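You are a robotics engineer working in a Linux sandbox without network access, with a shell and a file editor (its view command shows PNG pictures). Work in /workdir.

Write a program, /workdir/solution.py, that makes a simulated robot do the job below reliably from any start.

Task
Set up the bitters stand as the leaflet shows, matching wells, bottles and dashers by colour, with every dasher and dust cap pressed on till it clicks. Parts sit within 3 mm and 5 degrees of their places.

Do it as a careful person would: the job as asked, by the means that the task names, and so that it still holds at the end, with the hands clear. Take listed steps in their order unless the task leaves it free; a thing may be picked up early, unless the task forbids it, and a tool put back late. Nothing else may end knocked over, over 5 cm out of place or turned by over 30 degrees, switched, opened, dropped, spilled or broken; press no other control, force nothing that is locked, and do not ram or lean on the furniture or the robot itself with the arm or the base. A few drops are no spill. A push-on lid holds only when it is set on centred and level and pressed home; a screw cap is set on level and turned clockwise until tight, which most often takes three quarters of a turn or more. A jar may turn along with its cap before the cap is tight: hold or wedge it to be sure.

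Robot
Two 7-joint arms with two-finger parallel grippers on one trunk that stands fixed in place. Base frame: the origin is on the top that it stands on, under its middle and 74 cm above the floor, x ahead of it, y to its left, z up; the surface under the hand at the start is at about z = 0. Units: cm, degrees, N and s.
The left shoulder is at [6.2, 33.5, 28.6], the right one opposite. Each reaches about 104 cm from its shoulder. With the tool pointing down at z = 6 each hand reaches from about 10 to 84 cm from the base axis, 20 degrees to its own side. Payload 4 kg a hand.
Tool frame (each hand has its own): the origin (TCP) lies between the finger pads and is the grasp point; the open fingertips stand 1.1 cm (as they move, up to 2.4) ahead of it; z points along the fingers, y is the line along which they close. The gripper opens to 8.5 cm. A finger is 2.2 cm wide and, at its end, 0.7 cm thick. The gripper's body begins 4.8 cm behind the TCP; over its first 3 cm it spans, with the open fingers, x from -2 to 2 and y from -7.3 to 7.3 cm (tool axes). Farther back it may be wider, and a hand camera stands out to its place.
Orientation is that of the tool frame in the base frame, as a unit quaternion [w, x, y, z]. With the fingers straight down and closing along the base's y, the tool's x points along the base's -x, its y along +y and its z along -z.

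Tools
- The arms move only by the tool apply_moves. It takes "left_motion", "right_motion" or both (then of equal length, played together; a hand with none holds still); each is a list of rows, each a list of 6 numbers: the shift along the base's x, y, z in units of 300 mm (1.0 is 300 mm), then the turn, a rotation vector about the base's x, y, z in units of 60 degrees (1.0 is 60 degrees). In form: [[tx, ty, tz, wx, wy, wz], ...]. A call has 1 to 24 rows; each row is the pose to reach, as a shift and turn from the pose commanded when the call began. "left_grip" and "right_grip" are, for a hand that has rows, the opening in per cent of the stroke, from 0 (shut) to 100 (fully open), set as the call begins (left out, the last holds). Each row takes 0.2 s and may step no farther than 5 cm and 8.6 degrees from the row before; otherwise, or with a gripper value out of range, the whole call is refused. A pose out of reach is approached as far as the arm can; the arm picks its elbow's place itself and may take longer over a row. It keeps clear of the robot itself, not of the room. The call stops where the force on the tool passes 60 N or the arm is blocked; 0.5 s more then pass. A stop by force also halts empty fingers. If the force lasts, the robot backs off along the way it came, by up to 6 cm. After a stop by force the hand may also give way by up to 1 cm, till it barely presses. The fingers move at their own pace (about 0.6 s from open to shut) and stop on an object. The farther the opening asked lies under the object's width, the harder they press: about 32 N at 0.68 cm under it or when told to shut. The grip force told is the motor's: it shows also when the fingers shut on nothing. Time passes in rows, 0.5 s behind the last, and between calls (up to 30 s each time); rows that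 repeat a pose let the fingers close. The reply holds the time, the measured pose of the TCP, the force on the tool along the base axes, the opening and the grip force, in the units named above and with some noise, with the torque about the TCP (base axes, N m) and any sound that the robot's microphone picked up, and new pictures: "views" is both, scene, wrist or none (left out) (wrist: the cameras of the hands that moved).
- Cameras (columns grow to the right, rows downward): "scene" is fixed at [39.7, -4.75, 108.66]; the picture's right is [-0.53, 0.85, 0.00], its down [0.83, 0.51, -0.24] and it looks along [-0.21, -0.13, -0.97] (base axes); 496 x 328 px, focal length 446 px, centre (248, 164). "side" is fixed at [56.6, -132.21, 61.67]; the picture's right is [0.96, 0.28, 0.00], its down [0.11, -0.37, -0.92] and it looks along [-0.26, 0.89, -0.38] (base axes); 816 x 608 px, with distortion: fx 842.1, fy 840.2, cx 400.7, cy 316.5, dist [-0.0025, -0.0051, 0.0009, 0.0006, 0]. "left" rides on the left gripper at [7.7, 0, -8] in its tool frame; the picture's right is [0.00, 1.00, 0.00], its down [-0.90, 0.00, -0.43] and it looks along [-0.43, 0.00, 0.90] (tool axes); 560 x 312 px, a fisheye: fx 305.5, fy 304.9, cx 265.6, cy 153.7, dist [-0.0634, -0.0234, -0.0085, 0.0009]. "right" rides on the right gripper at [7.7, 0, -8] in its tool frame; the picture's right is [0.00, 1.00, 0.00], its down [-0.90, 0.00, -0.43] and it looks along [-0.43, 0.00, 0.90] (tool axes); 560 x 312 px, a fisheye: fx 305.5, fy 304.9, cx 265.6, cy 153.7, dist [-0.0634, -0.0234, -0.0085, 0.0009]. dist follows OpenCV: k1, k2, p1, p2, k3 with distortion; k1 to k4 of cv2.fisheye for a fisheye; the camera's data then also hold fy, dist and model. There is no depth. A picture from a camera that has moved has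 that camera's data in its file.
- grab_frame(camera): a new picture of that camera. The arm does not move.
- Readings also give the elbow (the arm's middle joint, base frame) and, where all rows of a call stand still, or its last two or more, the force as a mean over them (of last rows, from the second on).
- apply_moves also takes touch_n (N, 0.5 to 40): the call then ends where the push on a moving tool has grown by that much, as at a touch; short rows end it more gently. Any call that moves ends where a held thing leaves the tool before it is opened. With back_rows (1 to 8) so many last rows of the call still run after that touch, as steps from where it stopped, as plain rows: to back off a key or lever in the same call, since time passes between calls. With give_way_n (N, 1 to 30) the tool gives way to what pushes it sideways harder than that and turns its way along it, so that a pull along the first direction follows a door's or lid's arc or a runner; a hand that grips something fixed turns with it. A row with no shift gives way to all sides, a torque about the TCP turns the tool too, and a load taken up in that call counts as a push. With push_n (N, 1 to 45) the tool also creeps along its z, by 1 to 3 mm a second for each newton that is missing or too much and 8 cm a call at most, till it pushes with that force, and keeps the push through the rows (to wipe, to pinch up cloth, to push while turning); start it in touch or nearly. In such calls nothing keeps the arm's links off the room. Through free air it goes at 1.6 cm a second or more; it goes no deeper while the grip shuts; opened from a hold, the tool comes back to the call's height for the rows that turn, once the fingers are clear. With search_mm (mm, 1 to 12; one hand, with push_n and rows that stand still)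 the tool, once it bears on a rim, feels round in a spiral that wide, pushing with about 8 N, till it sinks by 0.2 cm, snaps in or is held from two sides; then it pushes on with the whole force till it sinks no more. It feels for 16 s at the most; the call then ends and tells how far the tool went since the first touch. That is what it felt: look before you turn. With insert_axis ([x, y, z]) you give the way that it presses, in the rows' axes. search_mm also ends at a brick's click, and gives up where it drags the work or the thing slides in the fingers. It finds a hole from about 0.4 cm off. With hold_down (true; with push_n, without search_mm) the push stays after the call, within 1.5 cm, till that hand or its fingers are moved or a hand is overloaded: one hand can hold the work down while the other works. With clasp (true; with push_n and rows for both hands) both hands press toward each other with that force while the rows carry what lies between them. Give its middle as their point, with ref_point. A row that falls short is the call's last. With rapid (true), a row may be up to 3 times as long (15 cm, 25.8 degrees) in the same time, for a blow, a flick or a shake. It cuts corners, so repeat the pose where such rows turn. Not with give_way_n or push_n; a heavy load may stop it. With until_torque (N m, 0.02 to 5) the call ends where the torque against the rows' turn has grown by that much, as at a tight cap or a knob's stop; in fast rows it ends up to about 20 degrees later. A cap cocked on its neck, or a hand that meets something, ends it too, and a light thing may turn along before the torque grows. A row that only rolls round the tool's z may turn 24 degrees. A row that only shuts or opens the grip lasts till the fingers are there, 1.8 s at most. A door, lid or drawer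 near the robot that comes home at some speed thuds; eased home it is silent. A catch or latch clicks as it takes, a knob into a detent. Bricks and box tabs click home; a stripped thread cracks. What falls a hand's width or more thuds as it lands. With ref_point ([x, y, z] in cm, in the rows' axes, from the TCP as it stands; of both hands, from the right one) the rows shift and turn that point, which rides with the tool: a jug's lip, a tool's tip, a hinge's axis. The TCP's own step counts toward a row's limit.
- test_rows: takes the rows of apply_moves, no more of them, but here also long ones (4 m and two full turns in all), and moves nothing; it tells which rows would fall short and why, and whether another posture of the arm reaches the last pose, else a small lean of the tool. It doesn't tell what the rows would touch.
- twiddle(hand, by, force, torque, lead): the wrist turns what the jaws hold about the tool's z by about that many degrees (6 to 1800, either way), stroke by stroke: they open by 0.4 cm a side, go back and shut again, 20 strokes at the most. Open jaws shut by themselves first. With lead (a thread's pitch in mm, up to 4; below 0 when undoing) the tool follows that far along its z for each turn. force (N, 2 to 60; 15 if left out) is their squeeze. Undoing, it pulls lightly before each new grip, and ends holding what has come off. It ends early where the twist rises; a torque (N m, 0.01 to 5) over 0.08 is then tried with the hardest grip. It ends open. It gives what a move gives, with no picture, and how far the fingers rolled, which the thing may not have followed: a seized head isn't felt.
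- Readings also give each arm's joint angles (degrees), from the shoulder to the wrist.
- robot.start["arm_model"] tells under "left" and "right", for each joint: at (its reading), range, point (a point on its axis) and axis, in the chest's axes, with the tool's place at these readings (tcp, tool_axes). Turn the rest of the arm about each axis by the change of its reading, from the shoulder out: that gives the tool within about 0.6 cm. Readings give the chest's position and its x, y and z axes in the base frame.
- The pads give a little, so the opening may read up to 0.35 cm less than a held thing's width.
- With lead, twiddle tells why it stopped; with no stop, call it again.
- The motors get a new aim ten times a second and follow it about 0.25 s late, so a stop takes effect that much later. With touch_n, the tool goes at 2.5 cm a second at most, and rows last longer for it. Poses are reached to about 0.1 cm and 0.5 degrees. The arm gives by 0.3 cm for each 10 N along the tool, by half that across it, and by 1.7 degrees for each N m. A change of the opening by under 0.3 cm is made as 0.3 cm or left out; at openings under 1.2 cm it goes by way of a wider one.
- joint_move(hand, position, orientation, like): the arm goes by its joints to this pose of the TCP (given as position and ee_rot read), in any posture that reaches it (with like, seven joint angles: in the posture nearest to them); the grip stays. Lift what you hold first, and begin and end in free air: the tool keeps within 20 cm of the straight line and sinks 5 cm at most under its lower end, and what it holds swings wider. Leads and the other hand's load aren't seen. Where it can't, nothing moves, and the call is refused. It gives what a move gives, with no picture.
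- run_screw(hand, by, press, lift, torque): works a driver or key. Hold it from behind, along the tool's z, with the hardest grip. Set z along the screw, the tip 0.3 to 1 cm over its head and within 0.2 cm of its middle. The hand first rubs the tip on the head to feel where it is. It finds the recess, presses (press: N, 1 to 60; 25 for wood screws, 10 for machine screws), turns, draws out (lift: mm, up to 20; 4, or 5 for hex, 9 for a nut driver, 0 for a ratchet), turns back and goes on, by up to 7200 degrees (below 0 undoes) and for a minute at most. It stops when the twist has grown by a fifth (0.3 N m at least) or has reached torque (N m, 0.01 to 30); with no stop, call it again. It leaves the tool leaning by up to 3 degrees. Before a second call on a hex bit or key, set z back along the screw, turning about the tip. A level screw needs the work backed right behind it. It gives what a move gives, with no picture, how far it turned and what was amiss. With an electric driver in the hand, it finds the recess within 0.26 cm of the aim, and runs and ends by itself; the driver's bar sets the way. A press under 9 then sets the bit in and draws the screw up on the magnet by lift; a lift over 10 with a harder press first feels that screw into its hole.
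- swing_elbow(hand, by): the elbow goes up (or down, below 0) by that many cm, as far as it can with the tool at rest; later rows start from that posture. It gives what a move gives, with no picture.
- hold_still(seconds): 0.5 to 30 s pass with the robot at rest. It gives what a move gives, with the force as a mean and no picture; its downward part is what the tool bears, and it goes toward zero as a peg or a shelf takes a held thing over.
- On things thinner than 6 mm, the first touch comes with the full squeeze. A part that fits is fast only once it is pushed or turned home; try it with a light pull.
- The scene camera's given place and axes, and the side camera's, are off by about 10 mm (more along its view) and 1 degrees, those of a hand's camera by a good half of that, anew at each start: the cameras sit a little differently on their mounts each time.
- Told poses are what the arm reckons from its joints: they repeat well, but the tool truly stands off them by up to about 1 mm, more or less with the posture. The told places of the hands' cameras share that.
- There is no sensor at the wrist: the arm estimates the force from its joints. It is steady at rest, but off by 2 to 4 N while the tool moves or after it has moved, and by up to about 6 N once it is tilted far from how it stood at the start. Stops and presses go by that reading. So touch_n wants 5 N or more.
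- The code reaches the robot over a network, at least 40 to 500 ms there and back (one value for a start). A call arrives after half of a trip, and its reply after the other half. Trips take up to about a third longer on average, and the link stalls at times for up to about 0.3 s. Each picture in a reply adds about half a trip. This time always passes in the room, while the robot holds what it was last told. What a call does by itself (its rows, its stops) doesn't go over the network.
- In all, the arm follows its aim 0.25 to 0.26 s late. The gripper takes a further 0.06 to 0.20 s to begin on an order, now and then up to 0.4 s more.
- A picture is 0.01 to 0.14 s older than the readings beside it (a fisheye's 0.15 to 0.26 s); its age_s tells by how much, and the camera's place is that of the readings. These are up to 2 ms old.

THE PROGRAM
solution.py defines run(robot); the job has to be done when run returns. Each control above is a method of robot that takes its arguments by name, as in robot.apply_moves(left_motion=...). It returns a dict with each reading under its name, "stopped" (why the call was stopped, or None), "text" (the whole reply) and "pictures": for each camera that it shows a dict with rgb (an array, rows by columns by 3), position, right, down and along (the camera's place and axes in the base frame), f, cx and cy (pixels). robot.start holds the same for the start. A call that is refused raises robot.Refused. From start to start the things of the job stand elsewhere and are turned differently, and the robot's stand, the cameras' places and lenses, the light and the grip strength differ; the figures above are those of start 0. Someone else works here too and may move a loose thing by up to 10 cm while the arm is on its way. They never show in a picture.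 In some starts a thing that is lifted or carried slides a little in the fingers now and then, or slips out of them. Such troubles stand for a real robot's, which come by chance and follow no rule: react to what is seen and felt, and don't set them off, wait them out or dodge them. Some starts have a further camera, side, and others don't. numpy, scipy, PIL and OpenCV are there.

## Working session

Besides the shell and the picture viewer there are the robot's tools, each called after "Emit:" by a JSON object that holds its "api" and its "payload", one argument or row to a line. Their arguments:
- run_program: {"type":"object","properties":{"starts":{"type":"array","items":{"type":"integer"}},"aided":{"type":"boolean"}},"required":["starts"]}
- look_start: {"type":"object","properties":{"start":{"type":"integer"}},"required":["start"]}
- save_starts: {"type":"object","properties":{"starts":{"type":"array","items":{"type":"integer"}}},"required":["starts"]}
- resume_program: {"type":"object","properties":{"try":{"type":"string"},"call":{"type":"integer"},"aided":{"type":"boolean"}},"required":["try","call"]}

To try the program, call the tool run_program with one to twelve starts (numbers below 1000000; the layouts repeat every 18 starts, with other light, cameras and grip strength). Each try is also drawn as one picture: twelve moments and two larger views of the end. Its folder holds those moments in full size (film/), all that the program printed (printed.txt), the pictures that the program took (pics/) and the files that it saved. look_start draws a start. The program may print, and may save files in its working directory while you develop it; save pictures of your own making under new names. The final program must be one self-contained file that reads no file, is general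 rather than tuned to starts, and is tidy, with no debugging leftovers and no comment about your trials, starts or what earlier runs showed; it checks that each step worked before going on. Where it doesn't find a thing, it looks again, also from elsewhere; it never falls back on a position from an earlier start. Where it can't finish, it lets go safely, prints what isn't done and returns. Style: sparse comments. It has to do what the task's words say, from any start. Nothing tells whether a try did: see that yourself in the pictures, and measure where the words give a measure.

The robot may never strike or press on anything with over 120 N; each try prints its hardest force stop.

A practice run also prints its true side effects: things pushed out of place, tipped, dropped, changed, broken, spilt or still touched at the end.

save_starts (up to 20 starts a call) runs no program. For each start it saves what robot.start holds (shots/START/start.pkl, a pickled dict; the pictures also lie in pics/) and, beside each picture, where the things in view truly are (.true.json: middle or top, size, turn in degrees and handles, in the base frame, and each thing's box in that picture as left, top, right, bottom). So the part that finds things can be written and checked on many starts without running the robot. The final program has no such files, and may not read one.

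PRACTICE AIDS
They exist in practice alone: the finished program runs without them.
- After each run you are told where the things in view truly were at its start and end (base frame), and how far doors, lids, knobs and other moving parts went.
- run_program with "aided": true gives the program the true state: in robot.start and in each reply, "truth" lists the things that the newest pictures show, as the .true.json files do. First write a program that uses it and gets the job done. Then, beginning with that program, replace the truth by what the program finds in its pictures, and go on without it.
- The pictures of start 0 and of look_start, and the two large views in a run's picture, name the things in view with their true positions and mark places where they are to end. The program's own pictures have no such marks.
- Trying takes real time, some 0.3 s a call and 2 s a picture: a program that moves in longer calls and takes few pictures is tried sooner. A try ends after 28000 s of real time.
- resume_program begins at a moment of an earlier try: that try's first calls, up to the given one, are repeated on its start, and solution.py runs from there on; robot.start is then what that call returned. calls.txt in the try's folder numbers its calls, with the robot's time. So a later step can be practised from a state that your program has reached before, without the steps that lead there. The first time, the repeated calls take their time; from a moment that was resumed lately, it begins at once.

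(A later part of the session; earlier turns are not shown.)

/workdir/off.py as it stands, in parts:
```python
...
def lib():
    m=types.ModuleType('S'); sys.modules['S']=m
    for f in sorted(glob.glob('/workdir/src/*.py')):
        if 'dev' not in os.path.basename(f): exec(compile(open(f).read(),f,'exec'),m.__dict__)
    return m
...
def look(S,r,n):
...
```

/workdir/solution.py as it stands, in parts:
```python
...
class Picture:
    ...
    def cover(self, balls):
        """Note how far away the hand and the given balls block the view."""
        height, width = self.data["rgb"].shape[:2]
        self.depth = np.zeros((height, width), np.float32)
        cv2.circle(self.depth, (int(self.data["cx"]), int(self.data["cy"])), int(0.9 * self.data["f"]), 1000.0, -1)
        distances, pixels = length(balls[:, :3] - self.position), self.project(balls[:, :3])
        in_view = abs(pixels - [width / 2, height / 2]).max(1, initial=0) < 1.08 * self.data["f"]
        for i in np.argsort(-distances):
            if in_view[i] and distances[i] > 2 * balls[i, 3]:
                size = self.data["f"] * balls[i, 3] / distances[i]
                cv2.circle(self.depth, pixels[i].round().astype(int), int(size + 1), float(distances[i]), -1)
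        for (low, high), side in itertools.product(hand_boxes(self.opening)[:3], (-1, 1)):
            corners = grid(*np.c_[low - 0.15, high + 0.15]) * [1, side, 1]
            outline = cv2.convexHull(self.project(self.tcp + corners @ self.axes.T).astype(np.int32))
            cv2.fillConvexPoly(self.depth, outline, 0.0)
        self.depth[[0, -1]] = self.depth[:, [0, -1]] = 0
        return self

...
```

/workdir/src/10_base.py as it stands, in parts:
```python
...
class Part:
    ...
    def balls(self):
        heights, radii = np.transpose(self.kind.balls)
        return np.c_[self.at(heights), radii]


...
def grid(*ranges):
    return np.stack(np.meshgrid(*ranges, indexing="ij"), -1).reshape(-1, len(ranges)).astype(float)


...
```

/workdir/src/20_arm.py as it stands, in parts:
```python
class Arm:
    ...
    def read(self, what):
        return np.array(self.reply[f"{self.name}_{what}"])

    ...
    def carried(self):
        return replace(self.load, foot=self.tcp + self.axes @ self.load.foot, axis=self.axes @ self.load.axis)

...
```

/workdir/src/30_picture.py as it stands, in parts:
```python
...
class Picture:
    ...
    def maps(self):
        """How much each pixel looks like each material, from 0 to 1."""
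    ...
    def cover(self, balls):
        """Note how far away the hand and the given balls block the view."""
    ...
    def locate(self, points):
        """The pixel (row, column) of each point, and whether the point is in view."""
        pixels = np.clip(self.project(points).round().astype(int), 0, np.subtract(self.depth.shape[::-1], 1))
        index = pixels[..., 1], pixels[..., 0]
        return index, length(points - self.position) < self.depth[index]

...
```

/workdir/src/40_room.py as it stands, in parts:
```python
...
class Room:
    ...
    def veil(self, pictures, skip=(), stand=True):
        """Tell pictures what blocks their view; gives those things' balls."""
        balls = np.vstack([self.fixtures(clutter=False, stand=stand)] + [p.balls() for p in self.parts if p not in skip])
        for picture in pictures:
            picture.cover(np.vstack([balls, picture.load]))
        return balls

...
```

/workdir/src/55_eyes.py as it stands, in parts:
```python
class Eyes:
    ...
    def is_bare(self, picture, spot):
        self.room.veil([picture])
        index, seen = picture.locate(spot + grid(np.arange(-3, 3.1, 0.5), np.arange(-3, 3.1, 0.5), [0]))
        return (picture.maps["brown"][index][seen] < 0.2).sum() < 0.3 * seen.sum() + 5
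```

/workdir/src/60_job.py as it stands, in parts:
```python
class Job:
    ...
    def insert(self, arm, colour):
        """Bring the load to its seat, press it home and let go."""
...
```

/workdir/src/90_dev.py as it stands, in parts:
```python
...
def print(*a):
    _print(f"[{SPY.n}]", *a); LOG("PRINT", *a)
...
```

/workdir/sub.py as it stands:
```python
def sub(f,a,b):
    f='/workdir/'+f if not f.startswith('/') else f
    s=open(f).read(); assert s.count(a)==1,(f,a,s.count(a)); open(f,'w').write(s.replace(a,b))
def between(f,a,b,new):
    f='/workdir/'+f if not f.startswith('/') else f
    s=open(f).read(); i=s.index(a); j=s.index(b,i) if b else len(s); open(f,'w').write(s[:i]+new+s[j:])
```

View /workdir/v/a.png

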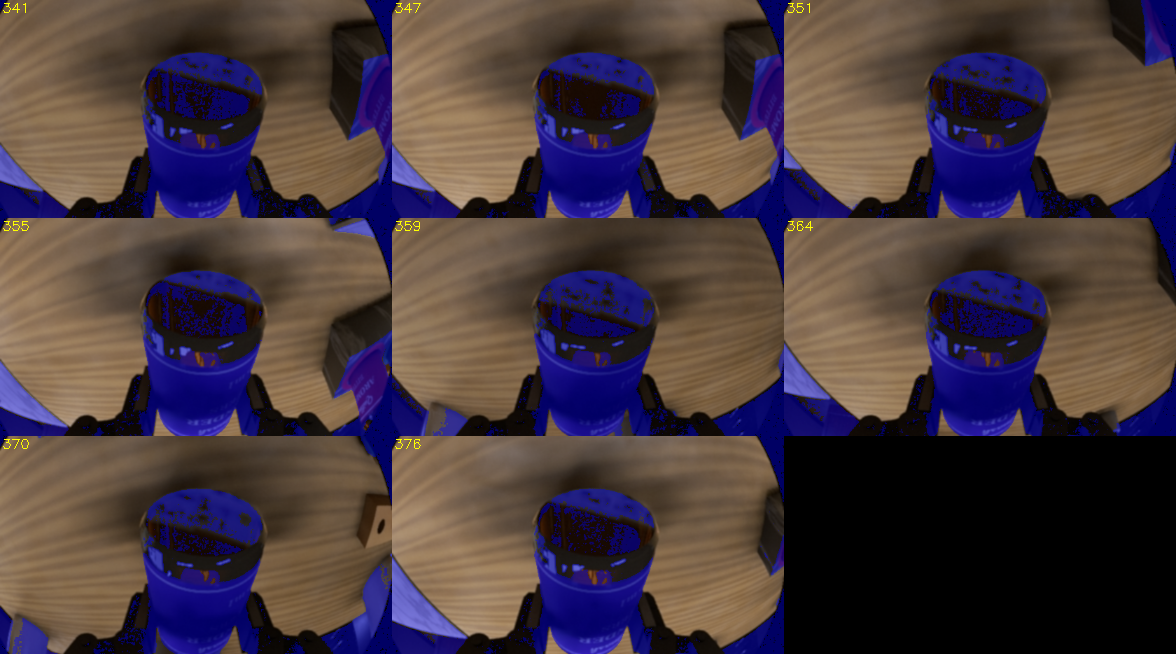

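```bash
cd /workdir && cat > /tmp/e4.py <<'E'
import sys; sys.path.insert(0,'/workdir')
from sub import sub
sub('src/30_picture.py','''            if in_view[i] and distances[i] > 2 * balls[i, 3]:
                size = self.data["f"] * balls[i, 3] / distances[i]
''','''            if in_view[i] and distances[i] > 1.2 * balls[i, 3]:
                size = self.data["f"] * np.arcsin(balls[i, 3] / distances[i])
''')
E
python3 /tmp/e4.py; cat > /tmp/h10.py <<'E'
from off import *
import re
S=lib()
for d in sorted(glob.glob('/workdir/runs/04[0-3]*')+glob.glob('/workdir/runs/034*')):
    r=os.path.basename(d); L=open(d+'/log.txt').read().splitlines(); out=[]
    for i,l in enumerate(L):
        if '] load' in l and not any('] track' in x or 'fit_stand' in x for x in L[i+1:i+2]):
            n=int(l.split()[0][1:])
            try: p,room=look(S,r,n)
            except Exception: continue
            c=p.arm.carried(); spot=(c.foot if c.upright else c.centre)*[1,1,0]
            room.veil([p]); idx,seen=p.locate(spot+S.grid(np.arange(-3,3.1,.5),np.arange(-3,3.1,.5),[0]))
            out.append(f"{c.kind.name[0:2]}{(p.maps['brown'][idx][seen]<.2).sum()}/{seen.sum()}")
    if out: print(r,*out)
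E
./py /tmp/h10.py
```

```text
034_start54 bo25/165 bo0/165
034_start56 bo0/24 bo0/33 bo0/0
034_start60 bo16/169
034_start61 bo0/39 bo12/98 bo0/1 bo0/4 bo1/160 bo6/36 bo3/162
034_start64 bo6/52 bo0/14 bo1/53
034_start65 bo2/51 bo43/146 bo0/31 bo4/32 bo0/0
040_start111 da1/48
040_start115 bo0/0 da6/49 da1/46
040_start116 da0/39
040_start118 bo14/159 da2/51
040_start120 da0/93 da0/106 da0/50 da0/51
040_start125 da3/169 da0/96 da0/169 da1/47
041_start127 du0/117 du0/120 du0/114 du0/55
041_start135 bo0/2 bo1/51 bo3/151 bo0/0
041_start136 da0/45
041_start143 da1/169 da0/101 da0/169 da1/51
042_start155 bo0/0
042_start158 bo0/2 bo0/0 da4/45 da1/47
042_start159 da0/144 da0/45
042_start161 da0/36 da0/47 da0/116 da0/48 da0/104 da0/47
042_start169 da3/55 da0/51
043_start111 bo0/4 bo0/1 bo0/0 bo1/18 bo0/4 bo0/0 da1/48
043_start115 bo0/3 bo0/2 bo0/15 bo0/0 bo0/0 bo0/3 da1/134 da0/169
043_start116 bo0/0 bo3/12 bo0/0 bo0/0 bo0/0 bo11/27 da0/37
043_start120 bo1/2 bo0/0 bo20/71 bo10/29 bo10/30 bo9/30 bo10/29 bo18/34 bo9/30 bo14/30 bo7/29 bo14/29 bo10/29 bo9/29 bo11/30 bo9/30 bo9/30 bo7/29 bo0/7 bo0/0 da0/93 da0/101 da0/49 da0/50
043_start125 bo0/0 bo0/0 bo0/0 bo0/1 bo0/1 bo0/0 da2/169 da0/169 da0/85 da3/52
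```

```bash
cd /workdir && cat > /tmp/e5.py <<'E'
import sys; sys.path.insert(0,'/workdir')
from sub import sub
sub('src/55_eyes.py','''        self.room.veil([picture])
        index, seen''','''        picture.cover(np.vstack([self.room.veil([]), picture.load * [1, 1, 1, 1.3]]))
        index, seen''')
E
python3 /tmp/e5.py; sed -i 's/room.veil(\[p\]); idx/p.cover(np.vstack([room.veil([]),p.load*[1,1,1,1.3]])); idx/' /tmp/h10.py; ./py /tmp/h10.py | grep -E "034|start120|start135|start118"; python3 build.py
```

```text
034_start54 bo25/165 bo0/165
034_start56 bo0/0 bo0/2 bo0/0
034_start60 bo16/169
034_start61 bo0/7 bo0/48 bo0/0 bo0/0 bo0/130 bo0/2 bo3/133
034_start64 bo0/12 bo0/0 bo0/21
034_start65 bo0/11 bo43/146 bo0/3 bo0/3 bo0/0
040_start118 bo14/153 da0/41
040_start120 da0/81 da0/98 da0/32 da0/33
041_start135 bo0/0 bo1/7 bo3/145 bo0/0
043_start120 bo0/0 bo0/0 bo0/29 bo0/2 bo0/2 bo0/2 bo0/2 bo0/2 bo0/1 bo0/2 bo0/2 bo0/2 bo0/2 bo0/2 bo0/2 bo0/1 bo0/1 bo0/1 bo0/0 bo0/0 da0/81 da0/93 da0/33 da0/33
```

Emit:
{"api": "run_program", "payload": {
  "starts": [181,182,184,185,186,189,190,192]
}}

```text
start 181: the program ran to its end; ended at 835 s after 441 calls; force stops 0; side effects: none; picture: runs/044_start181/film.png
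truly, at the start (base frame, cm): bitters stand middle [36.3, 3.6, 2.1], turned -88.0 degrees; red bitters bottle middle [15.3, 9.8, 6.8], turned 122.0 degrees; green bitters bottle middle [26.4, 32.5, 6.8], turned 2.0 degrees; yellow bitters bottle middle [16.5, 18.6, 6.8], turned -1.0 degrees; purple bitters bottle middle [27.5, 23.7, 6.8], turned -34.0 degrees; red dasher middle [26.5, -16.2, 3.0], turned 30.0 degrees; dust cap middle [44.2, -22.0, 1.1], turned 70.0 degrees; green dasher middle [28.4, -9.3, 3.0], turned -94.0 degrees; dust cap middle [28.2, -35.9, 1.1], turned 5.0 degrees; yellow dasher middle [8.1, -20.8, 3.0], turned 32.0 degrees; dust cap middle [49.3, -17.9, 1.1], turned -148.0 degrees; purple dasher middle [17.0, -7.6, 3.6], turned 92.0 degrees; dust cap middle [40.7, -18.6, 1.1], turned 34.0 degrees; leaflet middle [58.2, 14.4, 13.3], turned -83.0 degrees; nozzle middle [36.3, -48.6, 2.5], turned 172.0 degrees; nozzle rest middle [36.3, -49.5, 0.7], turned -90.0 degrees
truly, at the end (base frame, cm): bitters stand middle [36.3, 3.6, 2.1], turned -88.0 degrees; red bitters bottle middle [35.9, 14.8, 8.0], turned 122.0 degrees; green bitters bottle middle [36.2, 7.4, 8.0], turned 4.0 degrees; yellow bitters bottle middle [36.5, 0.0, 8.0], turned -2.0 degrees; purple bitters bottle middle [36.8, -7.4, 8.0], turned -34.0 degrees; red dasher middle [35.9, 14.8, 16.3], turned 45.0 degrees; dust cap middle [36.2, 7.4, 18.9], turned 69.0 degrees; green dasher middle [36.2, 7.4, 16.3], turned -129.0 degrees; dust cap middle [36.8, -7.4, 18.9], turned 5.0 degrees; yellow dasher middle [36.5, 0.0, 16.3], turned -43.0 degrees; dust cap middle [35.9, 14.8, 18.9], turned -151.0 degrees; purple dasher middle [36.8, -7.4, 16.3], turned 92.0 degrees; dust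 cap middle [36.5, 0.0, 18.9], turned 26.0 degrees
[441] end: home 12, sim 834s real 1122s cpu 121s

start 182: the program ran to its end; ended at 828 s after 506 calls; force stops 0; side effects: none; picture: runs/044_start182/film.png
truly, at the start (base frame, cm): bitters stand middle [39.9, -2.1, 2.1], turned 90.0 degrees; red bitters bottle middle [28.3, 5.6, 6.8], turned 19.0 degrees; green bitters bottle middle [36.5, 23.6, 6.8], turned -39.0 degrees; yellow bitters bottle middle [14.8, 20.4, 6.8], turned 63.0 degrees; purple bitters bottle middle [24.5, 15.8, 6.8], turned 35.0 degrees; red dasher middle [8.7, -20.8, 3.0], turned 108.0 degrees; dust cap middle [27.3, -16.0, 1.1], turned 77.0 degrees; green dasher middle [25.3, -7.5, 3.0], turned 15.0 degrees; dust cap middle [42.8, -31.2, 1.1], turned 54.0 degrees; yellow dasher middle [15.6, -32.7, 3.0], turned -167.0 degrees; dust cap middle [41.0, -20.5, 1.1], turned 104.0 degrees; purple dasher middle [16.2, -13.3, 3.0], turned 33.0 degrees; dust cap middle [33.3, -29.2, 1.1], turned -86.0 degrees; leaflet middle [58.6, -5.5, 13.3], turned -85.0 degrees; drying block middle [22.3, -27.0, 1.0], turned -90.0 degrees; blue button middle [27.6, -54.0, 0.9], turned -90.0 degrees
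truly, at the end (base frame, cm): bitters stand middle [39.9, -2.1, 2.1], turned 90.0 degrees; red bitters bottle middle [39.8, -13.3, 8.0], turned 18.0 degrees; green bitters bottle middle [39.8, -5.9, 8.0], turned -39.0 degrees; yellow bitters bottle middle [40.0, 1.6, 8.0], turned 63.0 degrees; purple bitters bottle middle [40.0, 8.9, 8.0], turned 35.0 degrees; red dasher middle [39.8, -13.3, 16.3], turned 107.0 degrees; dust cap middle [39.8, -13.3, 18.9], turned 80.0 degrees; green dasher middle [39.8, -5.9, 16.3], turned 15.0 degrees; dust cap middle [39.8, -5.9, 18.9], turned 54.0 degrees; yellow dasher middle [40.0, 1.6, 16.3], turned -122.0 degrees; dust cap middle [40.0, 1.6, 18.9], turned 104.0 degrees; purple dasher middle [40.0, 8.9, 16.3], turned 48.0 degrees; dust cap middle [40.0, 8.9, 18.9], turned -88.0 degrees
[373] Setback: the black dust cap is not between the fingers.
[506] end: home 12, sim 828s real 1163s cpu 153s

start 184: the program ran to its end; ended at 843 s after 496 calls; force stops 0; side effects: none; picture: runs/044_start184/film.png
truly, at the start (base frame, cm): bitters stand middle [42.1, 0.7, 2.1], turned 93.0 degrees; red bitters bottle middle [18.2, 7.3, 6.8], turned 58.0 degrees; green bitters bottle middle [23.0, 21.3, 6.8], turned -77.0 degrees; yellow bitters bottle middle [27.4, 41.7, 6.8], turned 47.0 degrees; purple bitters bottle middle [29.9, 13.7, 6.8], turned 83.0 degrees; red dasher middle [16.5, -18.7, 3.0], turned -88.0 degrees; dust cap middle [27.6, -12.9, 1.1], turned -13.0 degrees; green dasher middle [11.0, 6.8, 3.0], turned -71.0 degrees; dust cap middle [44.8, -18.6, 1.1], turned 43.0 degrees; yellow dasher middle [28.3, -28.5, 3.0], turned -99.0 degrees; dust cap middle [32.9, -10.2, 1.1],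 turned 83.0 degrees; purple dasher middle [27.5, -2.6, 3.0], turned 49.0 degrees; dust cap middle [42.6, -32.9, 1.1], turned -53.0 degrees; leaflet middle [59.1, 3.8, 13.3], turned -92.0 degrees; drying block middle [22.3, -17.0, 1.0], turned -90.0 degrees; nozzle middle [36.3, -48.6, 2.5], turned 172.0 degrees
truly, at the end (base frame, cm): bitters stand middle [42.1, 0.7, 2.1], turned 93.0 degrees; red bitters bottle middle [42.7, -10.4, 8.0], turned 55.0 degrees; green bitters bottle middle [42.3, -2.9, 8.0], turned -82.0 degrees; yellow bitters bottle middle [41.9, 4.4, 8.0], turned 63.0 degrees; purple bitters bottle middle [41.5, 11.8, 8.0], turned 87.0 degrees; red dasher middle [42.7, -10.4, 16.3], turned -87.0 degrees; dust cap middle [42.3, -2.9, 18.9], turned -20.0 degrees; green dasher middle [42.3, -2.9, 16.3], turned -71.0 degrees; dust cap middle [41.5, 11.8, 18.9], turned 41.0 degrees; yellow dasher middle [41.9, 4.4, 16.3], turned -145.0 degrees; dust cap middle [41.9, 4.4, 18.9], turned 83.0 degrees; purple dasher middle [41.5, 11.8, 16.3], turned 49.0 degrees; dust cap middle [42.7, -10.4, 18.9], turned -53.0 degrees
[339] Setback: the fingers did not close on the black dust cap.
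[496] end: home 12, sim 843s real 1226s cpu 165s

start 185: the program ran to its end; ended at 760 s after 441 calls; force stops 0; side effects: none; picture: runs/044_start185/film.png
truly, at the start (base frame, cm): bitters stand middle [39.4, 5.3, 2.1], turned -88.0 degrees; red bitters bottle middle [15.6, 29.6, 6.8], turned -131.0 degrees; green bitters bottle middle [32.8, 44.6, 6.8], turned -107.0 degrees; yellow bitters bottle middle [24.2, 38.2, 6.8], turned -70.0 degrees; purple bitters bottle middle [27.2, 16.2, 6.8], turned 5.0 degrees; red dasher middle [12.4, -10.7, 3.0], turned 161.0 degrees; dust cap middle [40.9, -22.3, 1.1], turned 98.0 degrees; green dasher middle [29.2, -7.1, 3.0], turned 142.0 degrees; dust cap middle [30.1, -15.6, 1.1], turned 93.0 degrees; yellow dasher middle [13.4, -21.2, 3.0], turned -20.0 degrees; dust cap middle [35.9, -21.6, 1.1], turned -171.0 degrees; purple dasher middle [30.6, -0.1, 3.0], turned -82.0 degrees; dust cap middle [48.1, -20.5, 1.1], turned 171.0 degrees; leaflet middle [59.3, 8.4, 13.3], turned -85.0 degrees; nozzle middle [36.3, -48.6, 2.5], turned 172.0 degrees; drying block middle [22.3, -17.0, 1.0], turned -90.0 degrees
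truly, at the end (base frame, cm): bitters stand middle [39.4, 5.3, 2.1], turned -88.0 degrees; red bitters bottle middle [39.0, 16.4, 8.0], turned -101.0 degrees; green bitters bottle middle [39.3, 9.0, 8.0], turned -107.0 degrees; yellow bitters bottle middle [39.6, 1.6, 8.0], turned -40.0 degrees; purple bitters bottle middle [39.8, -5.9, 8.0], turned 5.0 degrees; red dasher middle [39.0, 16.4, 16.3], turned 161.0 degrees; dust cap middle [39.6, 1.6, 18.9], turned 97.0 degrees; green dasher middle [39.3, 9.0, 16.3], turned 143.0 degrees; dust cap middle [39.0, 16.4, 18.9], turned 93.0 degrees; yellow dasher middle [39.6, 1.6, 16.3], turned -20.0 degrees; dust cap middle [39.3, 9.0, 18.9], turned -171.0 degrees; purple dasher middle [39.8, -5.9, 16.3], turned -82.0 degrees; dust cap middle [39.8, -5.9, 18.9], turned 171.0 degrees
[441] end: home 12, sim 760s real 1066s cpu 124s

start 186: the program ran to its end; ended at 806 s after 456 calls; force stops 0; side effects: none; picture: runs/044_start186/film.png
truly, at the start (base frame, cm): bitters stand middle [36.7, 9.8, 2.1], turned -89.0 degrees; red bitters bottle middle [22.9, 29.0, 6.8], turned -174.0 degrees; green bitters bottle middle [43.8, 36.0, 6.8], turned -38.0 degrees; yellow bitters bottle middle [15.9, 34.2, 6.8], turned 12.0 degrees; purple bitters bottle middle [33.1, 35.8, 6.8], turned 9.0 degrees; red dasher middle [35.3, -21.6, 3.0], turned 126.0 degrees; dust cap middle [31.6, -10.9, 1.1], turned -12.0 degrees; green dasher middle [29.4, -3.1, 3.0], turned 11.0 degrees; dust cap middle [27.5, -18.8, 1.1], turned 60.0 degrees; yellow dasher middle [4.6, -15.5, 3.0], turned -152.0 degrees; dust cap middle [36.3, -14.6, 1.1], turned -168.0 degrees; purple dasher middle [8.8, -0.5, 3.0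], turned -44.0 degrees; dust cap middle [44.6, -18.1, 1.1], turned -16.0 degrees; leaflet middle [53.8, 6.6, 13.3], turned -86.0 degrees; nozzle middle [36.3, -43.6, 2.5], turned 172.0 degrees; nozzle rest middle [36.3, -44.5, 0.7], turned -90.0 degrees
truly, at the end (base frame, cm): bitters stand middle [36.7, 9.8, 2.1], turned -89.0 degrees; red bitters bottle middle [36.5, 21.0, 8.0], turned -174.0 degrees; green bitters bottle middle [36.7, 13.4, 8.0], turned -38.0 degrees; yellow bitters bottle middle [36.9, 6.1, 8.0], turned -17.0 degrees; purple bitters bottle middle [37.0, -1.3, 8.0], turned 8.0 degrees; red dasher middle [36.5, 21.0, 16.3], turned 126.0 degrees; dust cap middle [36.5, 21.0, 18.9], turned -12.0 degrees; green dasher middle [36.7, 13.4, 16.3], turned 10.0 degrees; dust cap middle [36.9, 6.1, 18.9], turned 60.0 degrees; yellow dasher middle [36.9, 6.1, 16.3], turned -151.0 degrees; dust cap middle [36.7, 13.4, 18.9], turned -166.0 degrees; purple dasher middle [37.0, -1.3, 16.3], turned -45.0 degrees; dust cap middle [37.0, -1.3, 18.9], turned -17.0 degrees
[456] end: home 12, sim 806s real 1130s cpu 139s

start 189: the program ran to its end; ended at 690 s after 434 calls; force stops 0; side effects: none; picture: runs/044_start189/film.png
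truly, at the start (base frame, cm): bitters stand middle [42.2, 11.5, 2.1], turned 85.0 degrees; red bitters bottle middle [35.0, 39.2, 6.8], turned -104.0 degrees; green bitters bottle middle [32.2, 47.8, 6.8], turned 88.0 degrees; yellow bitters bottle middle [19.4, 51.0, 6.8], turned -134.0 degrees; purple bitters bottle middle [20.2, 21.3, 6.8], turned -5.0 degrees; red dasher middle [11.8, -2.7, 3.0], turned -1.0 degrees; dust cap middle [31.8, -4.9, 1.1], turned 161.0 degrees; green dasher middle [27.3, 17.2, 3.0], turned -117.0 degrees; dust cap middle [32.8, -19.7, 1.1], turned 58.0 degrees; yellow dasher middle [38.2, -12.3, 3.0], turned -106.0 degrees; dust cap middle [46.1, -8.9, 1.1], turned -153.0 degrees; purple dasher middle [20.4, 5.4, 3.0], turned -123.0 degrees; dust cap middle [45.0, -18.9, 1.1], turned 32.0 degrees; leaflet middle [60.1, 13.9, 13.3], turned -89.0 degrees; drying block middle [22.3, -12.0, 1.0], turned -90.0 degrees; nozzle middle [36.3, -43.6, 2.5], turned 172.0 degrees
truly, at the end (base frame, cm): bitters stand middle [42.2, 11.5, 2.1], turned 85.0 degrees; red bitters bottle middle [41.3, 0.4, 8.0], turned -105.0 degrees; green bitters bottle middle [41.9, 7.8, 8.0], turned 88.0 degrees; yellow bitters bottle middle [42.6, 15.2, 8.0], turned -132.0 degrees; purple bitters bottle middle [43.3, 22.5, 8.0], turned 10.0 degrees; red dasher middle [41.3, 0.4, 16.3], turned -18.0 degrees; dust cap middle [41.9, 7.8, 18.9], turned 160.0 degrees; green dasher middle [41.9, 7.8, 16.3], turned -132.0 degrees; dust cap middle [41.3, 0.4, 18.9], turned 56.0 degrees; yellow dasher middle [42.6, 15.2, 16.3], turned -103.0 degrees; dust cap middle [43.3, 22.5, 18.9], turned -145.0 degrees; purple dasher middle [43.3, 22.5, 16.3], turned -109.0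 degrees; dust cap middle [42.6, 15.2, 18.9], turned 33.0 degrees
[434] end: home 12, sim 690s real 1014s cpu 123s

start 190: the program ran to its end; ended at 869 s after 514 calls; force stops 0; side effects: none; picture: runs/044_start190/film.png
truly, at the start (base frame, cm): bitters stand middle [41.2, 7.2, 2.1], turned -8.0 degrees; red bitters bottle middle [26.0, -12.1, 6.8], turned 8.0 degrees; green bitters bottle middle [12.8, -8.4, 6.8], turned -126.0 degrees; yellow bitters bottle middle [8.0, -16.7, 6.8], turned 73.0 degrees; purple bitters bottle middle [15.3, -0.1, 6.8], turned 12.0 degrees; red dasher middle [50.2, -5.4, 3.6], turned 178.0 degrees; dust cap middle [57.5, -10.7, 1.1], turned -100.0 degrees; green dasher middle [55.1, -15.1, 3.0], turned 94.0 degrees; dust cap middle [63.7, -0.7, 1.1], turned 155.0 degrees; yellow dasher middle [64.2, -8.8, 3.0], turned 72.0 degrees; dust cap middle [67.7, 10.6, 1.1], turned -14.0 degrees; purple dasher middle [43.2, -14.7, 1.4], turned 2.0 degrees; dust cap middle [71.3, 19.1, 1.1], turned 106.0 degrees; leaflet middle [42.3, 28.0, 13.3], turned 11.0 degrees; drying block middle [47.3, -5.3, 1.0], turned -2.0 degrees
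truly, at the end (base frame, cm): bitters stand middle [41.2, 7.2, 2.1], turned -8.0 degrees; red bitters bottle middle [30.2, 8.7, 8.0], turned 8.0 degrees; green bitters bottle middle [37.7, 7.7, 8.0], turned -141.0 degrees; yellow bitters bottle middle [44.9, 6.7, 8.0], turned 73.0 degrees; purple bitters bottle middle [52.2, 5.6, 8.0], turned 12.0 degrees; red dasher middle [30.2, 8.7, 16.3], turned 178.0 degrees; dust cap middle [30.2, 8.7, 18.9], turned -100.0 degrees; green dasher middle [37.7, 7.7, 16.3], turned 95.0 degrees; dust cap middle [37.7, 7.7, 18.9], turned 155.0 degrees; yellow dasher middle [44.9, 6.7, 16.3], turned 42.0 degrees; dust cap middle [44.9, 6.7, 18.9], turned 0.0 degrees; purple dasher middle [52.2, 5.6, 16.3], turned 147.0 degrees; dust cap middle [52.2, 5.6, 18.9], turned 105.0 degrees
[514] end: home 12, sim 869s real 1235s cpu 129s

start 192: the program ran to its end; ended at 1064 s after 601 calls; force stops 0; side effects: none; picture: runs/044_start192/film.png
truly, at the start (base frame, cm): bitters stand middle [36.0, -15.6, 2.1], turned -84.0 degrees; red bitters bottle middle [11.8, 5.8, 6.8], turned -86.0 degrees; green bitters bottle middle [39.8, 22.5, 6.8], turned -61.0 degrees; yellow bitters bottle middle [12.2, 18.0, 6.8], turned 106.0 degrees; purple bitters bottle middle [26.1, 5.0, 6.8], turned 4.0 degrees; red dasher middle [26.3, -32.8, 1.4], turned -92.0 degrees; dust cap middle [32.9, -41.8, 1.1], turned 75.0 degrees; green dasher middle [28.1, -21.2, 1.4], turned -60.0 degrees; dust cap middle [38.8, -39.8, 1.1], turned 58.0 degrees; yellow dasher middle [28.7, -37.6, 3.0], turned 50.0 degrees; dust cap middle [46.2, -44.7, 1.1], turned -178.0 degrees; purple dasher middle [18.6, -29.4, 3.6], turned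 85.0 degrees; dust cap middle [27.3, -49.2, 1.1], turned -24.0 degrees; leaflet middle [56.3, -20.4, 13.3], turned -90.0 degrees; nozzle middle [36.3, -68.6, 2.5], turned 172.0 degrees; nozzle rest middle [36.3, -69.5, 0.7], turned -90.0 degrees
truly, at the end (base frame, cm): bitters stand middle [36.0, -15.6, 2.1], turned -84.0 degrees; red bitters bottle middle [34.9, -4.4, 8.0], turned -70.0 degrees; green bitters bottle middle [35.6, -11.9, 8.0], turned -60.0 degrees; yellow bitters bottle middle [36.4, -19.2, 8.0], turned 119.0 degrees; purple bitters bottle middle [37.2, -26.6, 8.0], turned 8.0 degrees; red dasher middle [34.9, -4.4, 16.3], turned -97.0 degrees; dust cap middle [36.4, -19.2, 18.9], turned 90.0 degrees; green dasher middle [35.6, -11.9, 16.3], turned -86.0 degrees; dust cap middle [34.9, -4.4, 18.9], turned 57.0 degrees; yellow dasher middle [36.4, -19.2, 16.3], turned 51.0 degrees; dust cap middle [37.2, -26.6, 18.9], turned -115.0 degrees; purple dasher middle [37.2, -26.6, 16.3], turned 85.0 degrees; dust cap middle [35.6, -11.9, 18.9], turned -9.0 degrees
[204] Setback: the yellow bottle slipped out of the fingers.
[601] end: home 12, sim 1064s real 1427s cpu 152s
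```

```bash
cd /workdir && ls && ls src && cat build.py && cat lg.py && ls runs | tail -20
```

```text
__pycache__
build.py
dev.py
exp.py
lg.py
motion.py
mounts.pkl
off.py
pics
py
rec.py
resume.txt
runs
scen
shots
solution.py
src
src_ctx6
src_ctx7
src_ctx8
start0
sub.py
v
10_base.py
20_arm.py
30_picture.py
35_fixtures.py
37_parts.py
40_room.py
45_routes.py
50_plans.py
55_eyes.py
60_job.py
90_dev.py
import glob,sys,re
dev='final' not in sys.argv
out=[]
for f in sorted(glob.glob('/workdir/src/*.py')):
    if not dev and 'dev' in f.split('/')[-1]: continue
    t=open(f).read()
    if not dev: t=''.join(l for l in t.splitlines(True) if not l.rstrip().endswith('# dev'))
    out.append(t.strip('\n'))
open('/workdir/solution.py','w').write('\n\n\n'.join(out)+'\n')
import sys,re,glob
d=glob.glob(f'/workdir/runs/{sys.argv[1]}*')[0]; a,b=(int(x) for x in sys.argv[2:4]) if len(sys.argv)>3 else (0,99999); pat=sys.argv[4] if len(sys.argv)>4 else ''
for l in open(d+'/log.txt'):
    m=re.match(r'\[(\d+) (\d+)s\] (.*)',l)
    if m and a<=int(m[1])<=b and (pat and re.search(pat,m[3]) or not pat and not m[3].startswith('  ')): print(m[1],re.sub(r' +',' ',m[3])[:140])
042_start157
042_start158
042_start159
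042_start160
042_start161
042_start162
042_start169
043_start111
043_start115
043_start116
043_start120
043_start125
044_start181
044_start182
044_start184
044_start185
044_start186
044_start189
044_start190
044_start192
```

```bash
cd /workdir && python3 lg.py 044_start182 355 385; echo ------; python3 lg.py 044_start184 320 352
```

```text
355 load [ 0.06 -0. 0.02] 0.0 0.56 1.27
355 track red dasher [ 0. 0. -0.02] 0.67 0.83
358 feel [0. 0.] dz -0.01 [ 0.3 1.1 -1.7] [-0.02 -0.05]
359 press 20 [0.1 3.8 9.4] 20.72 0
360 apply_moves heard: snap
360 press 23 [-0.8 5.5 16.1] 20.56 1
364 track black dust cap [-0.1 0.14 -0.04] 0.74 0.88
369 pick black dust cap left [ 33.2 -29.1 2.9 15. 0. ] 3.5 10.7
370 track black dust cap [-0.06 -0.05 -0. ] 0.82 0.98
373 track black dust cap [-0. 0. -0.] 0.16 0.49
373 PRINT Setback: the black dust cap is not between the fingers.
------
322 feel [0. 0.] dz 0.17 [-0.9 1.2 2. ] [-0.01 -0.04]
323 press 20 [-2.3 1.7 11.2] 17.09 0
324 apply_moves heard: snap
324 press 23 [-2.5 2.7 15.5] 16.96 1
328 track red dasher [-0.15 0.06 0. ] 0.74 0.75
333 pick black dust cap left [ 27.6 -13. 2.9 180. 0. ] 3.5 11.1
334 track black dust cap [ 0.02 -0.02 -0. ] 0.84 0.93
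337 track black dust cap [ 0. -0. -0.] 0.36 0.49
337 bore [ 0.78 0.88 52.67]
338 grip 0.0 28.5 [0.03 0.07 2.85]
339 PRINT Setback: the fingers did not close on the black dust cap.
```

```bash
cd /workdir && python3 build.py final && wc -l solution.py && python3 -m py_compile solution.py && grep -n -i -E "LOG|DEBUG|dev|truth|open\(|pickle|start [0-9]|trial" solution.py; sed -n 1,330p solution.py
```

```text
1858 solution.py
652:            seen = np.logical_and(*np.split(seen, 2, 1)) * front[:, None]
699:    solid = np.logical_and.accumulate(solid)
916:        return np.r_[np.sign(miss) * 0.7 * np.sqrt(np.log1p((miss / 0.7) ** 2)), x]
"""Sets up the bitters stand: bottles into their wells, then the dashers, then the dust caps.

Lengths are in cm, angles in degrees. A pose of the tool is (x, y, z, yaw, tilt).
"""
import contextlib
import itertools
from dataclasses import dataclass, field, replace
from functools import cache, cached_property, partial

import cv2
import numpy as np
from scipy import ndimage, optimize, spatial
from scipy.spatial.transform import Rotation

UP = np.array([0.0, 0.0, 1.0])
STROKE = 8.5
SHUT = 0.35  # an opening under this holds nothing
FINGERTIP = 2.4  # how far the shut fingertips stand ahead of the TCP
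MOST_SETBACKS = 6  # in a row
MOST_SHIFTS = 8
MOST_TILT = 62
SURE = 0.66  # the merit of a match that leaves no doubt
COLOURS = ("red", "green", "yellow", "purple")
WELLS = np.array([-11.1, -3.7, 3.7, 11.1])
STAND = np.array([29.6, 7.4, 4.2])
BLOCK = np.array([21.8, 4.8, 2.0])
HOLES = np.array([-8.7, -2.9, 2.9, 8.7])
LEAFLET = np.array([42.0, 19.3, 26.5])


class Trouble(Exception):
    """A step did not work."""


class NoWay(Trouble):
    """An arm has no free way to a pose."""


class Rethink(Exception):
    """A part is in another posture than the plan was made for."""


@dataclass(frozen=True)
class Kind:
    name: str
    skin: tuple  # (height, radius, height, radius, material) of its pieces; no material: its own colour
    balls: tuple  # (height, radius) of balls that enclose it
    radius: float  # of its widest piece
    middle: float  # height of the middle of that piece
    hold: float  # height at which the pads take it
    depth: float  # how far that place lies ahead of the TCP
    width: float  # what the opening reads there
    slide: float  # how far it can slide down between the pads before it falls
    seat: float  # height of its foot when it is home
    entry: float  # how far it sinks from the rim to the seat
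    play: float  # how far off centre it still goes in
    least: float  # the least merit with which it is found on the table
    match: float  # what its colours and outlines score at the least when it is home
    rests: tuple = (0.0,)  # heights at which its foot may stand at first

    @property
    def height(self):
        return self.skin[-1][2]


BOTTLE = Kind("bottle",
              skin=((0.8, 2.35, 7.9, 2.35, None), (8.5, 2.35, 10.7, 1.1, "glass"), (10.7, 1.1, 13.5, 1.1, "glass")),
              balls=((2, 2.6), (4, 2.6), (6, 2.6), (7.6, 2.6), (9.6, 1.9), (11.2, 1.4), (12.6, 1.5)),
              radius=2.35, middle=4.4, hold=12.3, depth=1.05, width=2.37, slide=2.45,
              seat=1.2, entry=3.0, play=0.15, least=0.4, match=0.5)
DASHER = Kind("dasher",
              skin=((1.4, 0.75, 1.4, 1.35, None), (1.4, 1.35, 2.5, 1.35, None), (2.5, 1.35, 2.5, 0.95, None),
                    (2.5, 0.95, 3.5, 0.34, "steel"), (3.5, 0.34, 5.9, 0.34, "steel")),
              balls=((0.7, 0.95), (1.95, 1.45), (3.5, 0.6), (4.5, 0.55), (5.5, 0.55)),
              radius=1.35, middle=1.95, hold=1.95, depth=1.7, width=2.62, slide=1.25,
              seat=13.3, entry=1.4, play=0.1, least=0.53, match=0.85, rests=(0.0, 0.6))
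CAP = Kind("dust cap",
           skin=((0.0, 0.0, 0.0, 0.64, None), (0.0, 0.64, 2.1, 0.64, None), (2.1, 0.64, 2.1, 0.0, None)),
           balls=((0.55, 0.8), (1.55, 0.8)),
           radius=0.64, middle=1.05, hold=1.2, depth=1.7, width=1.28, slide=1.55,
           seat=17.8, entry=1.4, play=0.07, least=SURE, match=0.95)
KINDS = (BOTTLE, DASHER, CAP)


@dataclass(eq=False)
class Part:
    kind: Kind
    colour: str
    foot: np.ndarray
    axis: np.ndarray = field(default_factory=UP.copy)

    def __str__(self):
        return f"{self.colour} {self.kind.name}"

    @property
    def upright(self):
        return self.axis[2] > 0.9

    @property
    def in_block(self):
        return self.kind is DASHER and self.upright and 0.3 < self.foot[2] < 1.0

    @property
    def ground(self):
        """The height of what it rests on."""
        return BLOCK[2] if self.in_block else STAND[2] * (self.balls()[:, 2].min() > STAND[2])

    @property
    def lying(self):
        return abs(self.axis[2]) < 0.9

    @property
    def endwise(self):
        """For a part given in the tool frame: whether the pads are on its two ends."""
        return abs(self.axis[1]) > 0.7

    @property
    def width(self):
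        """For a part given in the tool frame: how far it keeps the pads apart."""
        if self.kind is BOTTLE and length(self.centre) < 5:
            return 2 * BOTTLE.radius
        return self.kind.height if self.endwise else self.kind.width

    @property
    def centre(self):
        return self.at(self.kind.middle)

    def at(self, height):
        return self.foot + np.multiply.outer(height, self.axis)

    def reversed(self, height):
        """The part turned end for end about the point at a height."""
        return replace(self, foot=self.at(2 * height), axis=-self.axis)

    def turned(self, angle):
        """The part turned about the upright through its centre."""
        axis = rotation(angle * UP) @ self.axis
        return replace(self, foot=self.centre - self.kind.middle * axis, axis=axis)

    def balls(self):
        heights, radii = np.transpose(self.kind.balls)
        return np.c_[self.at(heights), radii]


def length(v):
    return np.linalg.norm(v, axis=-1)


def unit(v):
    return v / np.maximum(length(v), 1e-9)[..., None]


def dot(a, b):
    return np.sum(a * b, -1)


def heading(deg):
    a = np.radians(deg)
    return np.stack([np.cos(a), np.sin(a), 0 * a], -1)


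def bearing(v):
    return np.degrees(np.arctan2(v[..., 1], v[..., 0]))


def angle_about(axis, a, b):
    return np.degrees(np.arctan2(dot(np.cross(a, b), axis), dot(a, b)))


def grid(*ranges):
    return np.stack(np.meshgrid(*ranges, indexing="ij"), -1).reshape(-1, len(ranges)).astype(float)


def gap_to(balls, points):
    """How far points lie from the nearest ball, seen from above."""
    distances, nearest = spatial.KDTree(balls[:, :2]).query(points[..., :2], 4)
    return (distances - balls[nearest, 3]).min(-1)


def gap_between(a, b):
    return (length(a[:, None, :3] - b[:, :3]) - a[:, 3:] - b[:, 3]).min()


def placed(place, points):
    """Points given in the frame of a place (x, y, yaw), in the base frame; many places give many sets."""
    place, points = np.asarray(place, float)[..., None, :], np.asarray(points, float)
    along = heading(place[..., 2])
    return (place * [1, 1, 0] + points[:, :1] * along + points[:, 1:2] * np.cross(UP, along)
            + points[:, 2:] * UP)


def attitude(poses):
    """Tool axes as columns. The camera looks along the yaw; a positive tilt raises its side."""
    h, tilt = heading(poses[..., 3]), np.radians(poses[..., 4:])
    c, s = np.cos(tilt), np.sin(tilt)
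    return np.stack([s * UP - c * h, np.cross(UP, h), -s * h - c * UP], -1)


def shifted(pose, by):
    return pose + np.r_[by, 0, 0]


def drawn_back(pose, by):
    return shifted(pose, -by * attitude(pose)[:, 2])


def apart(a, b):
    """How far two poses are from each other, with ten degrees for a cm."""
    return length((a - b) * [1, 1, 1, 0.1, 0.1])


def rotvec(matrix):
    return Rotation.from_matrix(matrix).as_rotvec(degrees=True)


def rotation(vec):
    return Rotation.from_rotvec(vec, degrees=True).as_matrix()


def between(poses, step, turn=7.8):
    """Poses along a chain of straight legs, without the first, eased in and out."""
    poses = np.array(poses, float)
    legs = np.diff(poses, axis=0)
    rows = np.r_[0, np.cumsum(np.maximum(length(legs[:, :3]) / step, length(legs[:, 3:]) / turn) + 1e-6)]
    count = int(np.ceil(rows[-1])) + (2 if rows[-1] > 2 else 0)
    ramp = np.minimum(np.arange(1, count + 1), np.arange(count, 0, -1))
    marks = np.cumsum(np.minimum(ramp, 3))
    return np.stack([np.interp(marks / marks[-1] * rows[-1], rows, p) for p in poses.T], -1)


class Arm:
    """One arm, kept in its elbow-up posture."""

    def __init__(self, robot, name):
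        self.robot, self.name = robot, name
        self.reply = start = robot.start
        model = start["arm_model"][name]
        points = np.array(model["point"]) @ np.array(start["chest axes"]) + start["chest position"]
        self.shoulder = points[1]
        self.upper = length(points[3] - points[1])
        self.fore = length(points[5] - points[3])
        self.hand = length(np.subtract(model["tcp"], model["point"][5]))
        self.sense = -np.sign(np.dot(model["axis"][6], model["tool_axes"][2]))
        self.mount = np.zeros(6)  # how the camera sits off its told place
        self.gain = np.ones(3)  # what takes out the camera's colour cast
        self.load = None  # the part in the fingers, in the tool frame
        self.stride = 40  # how far the wrist may turn in one call, for that swings the elbow aside
        self.clicks = 0
        self.bumps = []  # poses at which it met something
        self.sync()

    def read(self, what):
        return np.array(self.reply[f"{self.name}_{what}"])

    @property
    def tcp(self):
        return self.read("position")

    @property
    def axes(self):
        return Rotation.from_quat(np.roll(self.read("ee_rot"), -1)).as_matrix()

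    @property
    def opening(self):
        return float(self.read("opening"))

    def carried(self):
        return replace(self.load, foot=self.tcp + self.axes @ self.load.foot, axis=self.axes @ self.load.axis)

    def sync(self):
        """Take the measured pose for the commanded one."""
        self.aim, self.aim_axes = self.tcp, self.axes
        yaw = bearing(self.axes[:, 1]) - 90
        self.pose = np.r_[self.tcp, yaw, np.degrees(np.arctan2(self.axes[2, 0], -self.axes[2, 2]))]
        wound = self.azimuth(self.pose) + 180 + self.sense * self.read("joint angles")[6]
        self.pose[3] += 360 * np.round((wound - yaw) / 360)

    def wrist(self, poses):
        return poses[..., :3] - self.hand * attitude(poses)[..., 2]

    def azimuth(self, poses):
        return bearing(self.wrist(poses) - self.shoulder)

    def unwound(self, poses):
        """The same poses with the yaw that the last joint can turn to."""
        poses = np.array(poses, float)
        azimuth = self.azimuth(poses)
        poses[..., 3] = azimuth + (poses[..., 3] - azimuth) % 360
        return poses

    def elbow(self, poses):
        span = self.wrist(poses) - self.shoulder
        d = length(span)[..., None]
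        along = (self.upper ** 2 - self.fore ** 2 + d ** 2) / (2 * d)
        out = np.sqrt(np.maximum(self.upper ** 2 - along ** 2, 0))
        return self.shoulder + along * span / d + out * unit(UP - span * span[..., 2:] / d ** 2)

    def joints(self, poses):
        wrist, elbow, axes = self.wrist(poses), self.elbow(poses), attitude(poses)
        span, upper, fore = wrist - self.shoulder, elbow - self.shoulder, unit(wrist - elbow)
        across, hinge = unit(np.cross(UP, span)), unit(np.cross(fore, axes[..., 2]))
        return np.array([self.sense * bearing(span), angle_about(across, UP, upper), 0 * span[..., 0],
                         angle_about(across, upper, fore), -self.sense * angle_about(fore, across, hinge),
                         angle_about(hinge, fore, axes[..., 2]),
                         -self.sense * angle_about(axes[..., 2], -hinge, axes[..., 1])])

    def slack(self, poses):
        """How far inside its range the arm is at each pose, in degrees or the like."""
        turn, lean, _, fold, swivel, bend, twist = self.joints(poses)
        reach = length(self.wrist(poses) - self.shoulder)
        return np.min([150 - abs(turn), 3 * (lean - 5), 2 * (141 - fold), 4 * (self.upper + self.fore - 2 - reach),
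                       75 - abs(swivel), bend - 18, 113 - bend, 160 - abs(twist)], 0)

    def lifted(self, pose, height=0.0):
        """The pose raised to a height, and drawn in or out as far as the reach needs it."""
        pose = np.r_[pose[:2], max(height, pose[2]), pose[3:]]
        outward = heading(self.azimuth(pose))
        tries = np.array([shifted(pose, d * outward) for d in sorted(range(-24, 13, 2), key=abs)])
        return tries[np.argmax(self.slack(tries) > 0)]

    def untangle(self):
        """Come back from a posture with the upper arm turned round."""
        if self.read("joint angles")[1] > 0:
            return
        try:
            self.reply = self.robot.joint_move(hand=self.name, position=self.tcp.tolist(),
                                               orientation=self.read("ee_rot").tolist(),
                                               like=self.joints(self.pose).tolist())
        except self.robot.Refused as refusal:
            print(f"The {self.name} arm keeps its posture: {refusal}")
```

```bash
cd /workdir && python3 lg.py 044_start182 373 420 | head -20; echo ------; python3 lg.py 044_start184 339 380 | head -20; ls runs/044_start182* | head; cat runs/044_start182*/printed.txt | head -20;  cat runs/044_start184*/printed.txt | head -20
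```

```text
373 track black dust cap [-0. 0. -0.] 0.16 0.49
373 PRINT Setback: the black dust cap is not between the fingers.
414 fit_stand [39.83 -2.06 89.59] 884 0.85
414 check black dust cap 0.81 0.84
414 check green dasher 0.81 0.59
414 check black dust cap 0.29 0.28
414 check yellow dasher 0.77 0.7
414 check black dust cap 0.2 0.29
414 check purple dasher 0.84 0.75
414 check black dust cap 0.29 0.27
414 block [ 22.4 -26.8 90. ] 0.7160919
414 stock 12 
417 pick black dust cap right [ 42.7 -31.1 2.9 210. 0. ] 3.5 10.4
418 track black dust cap [ 0.03 0.01 -0. ] 0.82 0.98
------
339 PRINT Setback: the fingers did not close on the black dust cap.
377 fit_stand [42.08 0.64 93.12] 821 0.86
377 check red dasher 0.72 0.65
377 check black dust cap 0.25 0.23
377 check green dasher 0.82 0.71
377 check black dust cap 0.25 0.18
377 check yellow dasher 0.78 0.66
377 check black dust cap 0.25 0.32
377 check purple dasher 0.84 0.78
377 check black dust cap 0.27 0.3
377 block [ 22.4 -16.9 90. ] 0.6723559
377 stock 12 
380 pick black dust cap right [ 42.6 -33. 2.9 210. 0. ] 3.5 10.4
calls.txt
film
film.png
log.txt
pics
printed.txt
solution.py
state_0114.pkl
state_0137.pkl
state_0161.pkl
[373] Setback: the black dust cap is not between the fingers.
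[506] end: home 12, sim 828s real 1163s cpu 153s
[339] Setback: the fingers did not close on the black dust cap.
[496] end: home 12, sim 843s real 1226s cpu 165s
```

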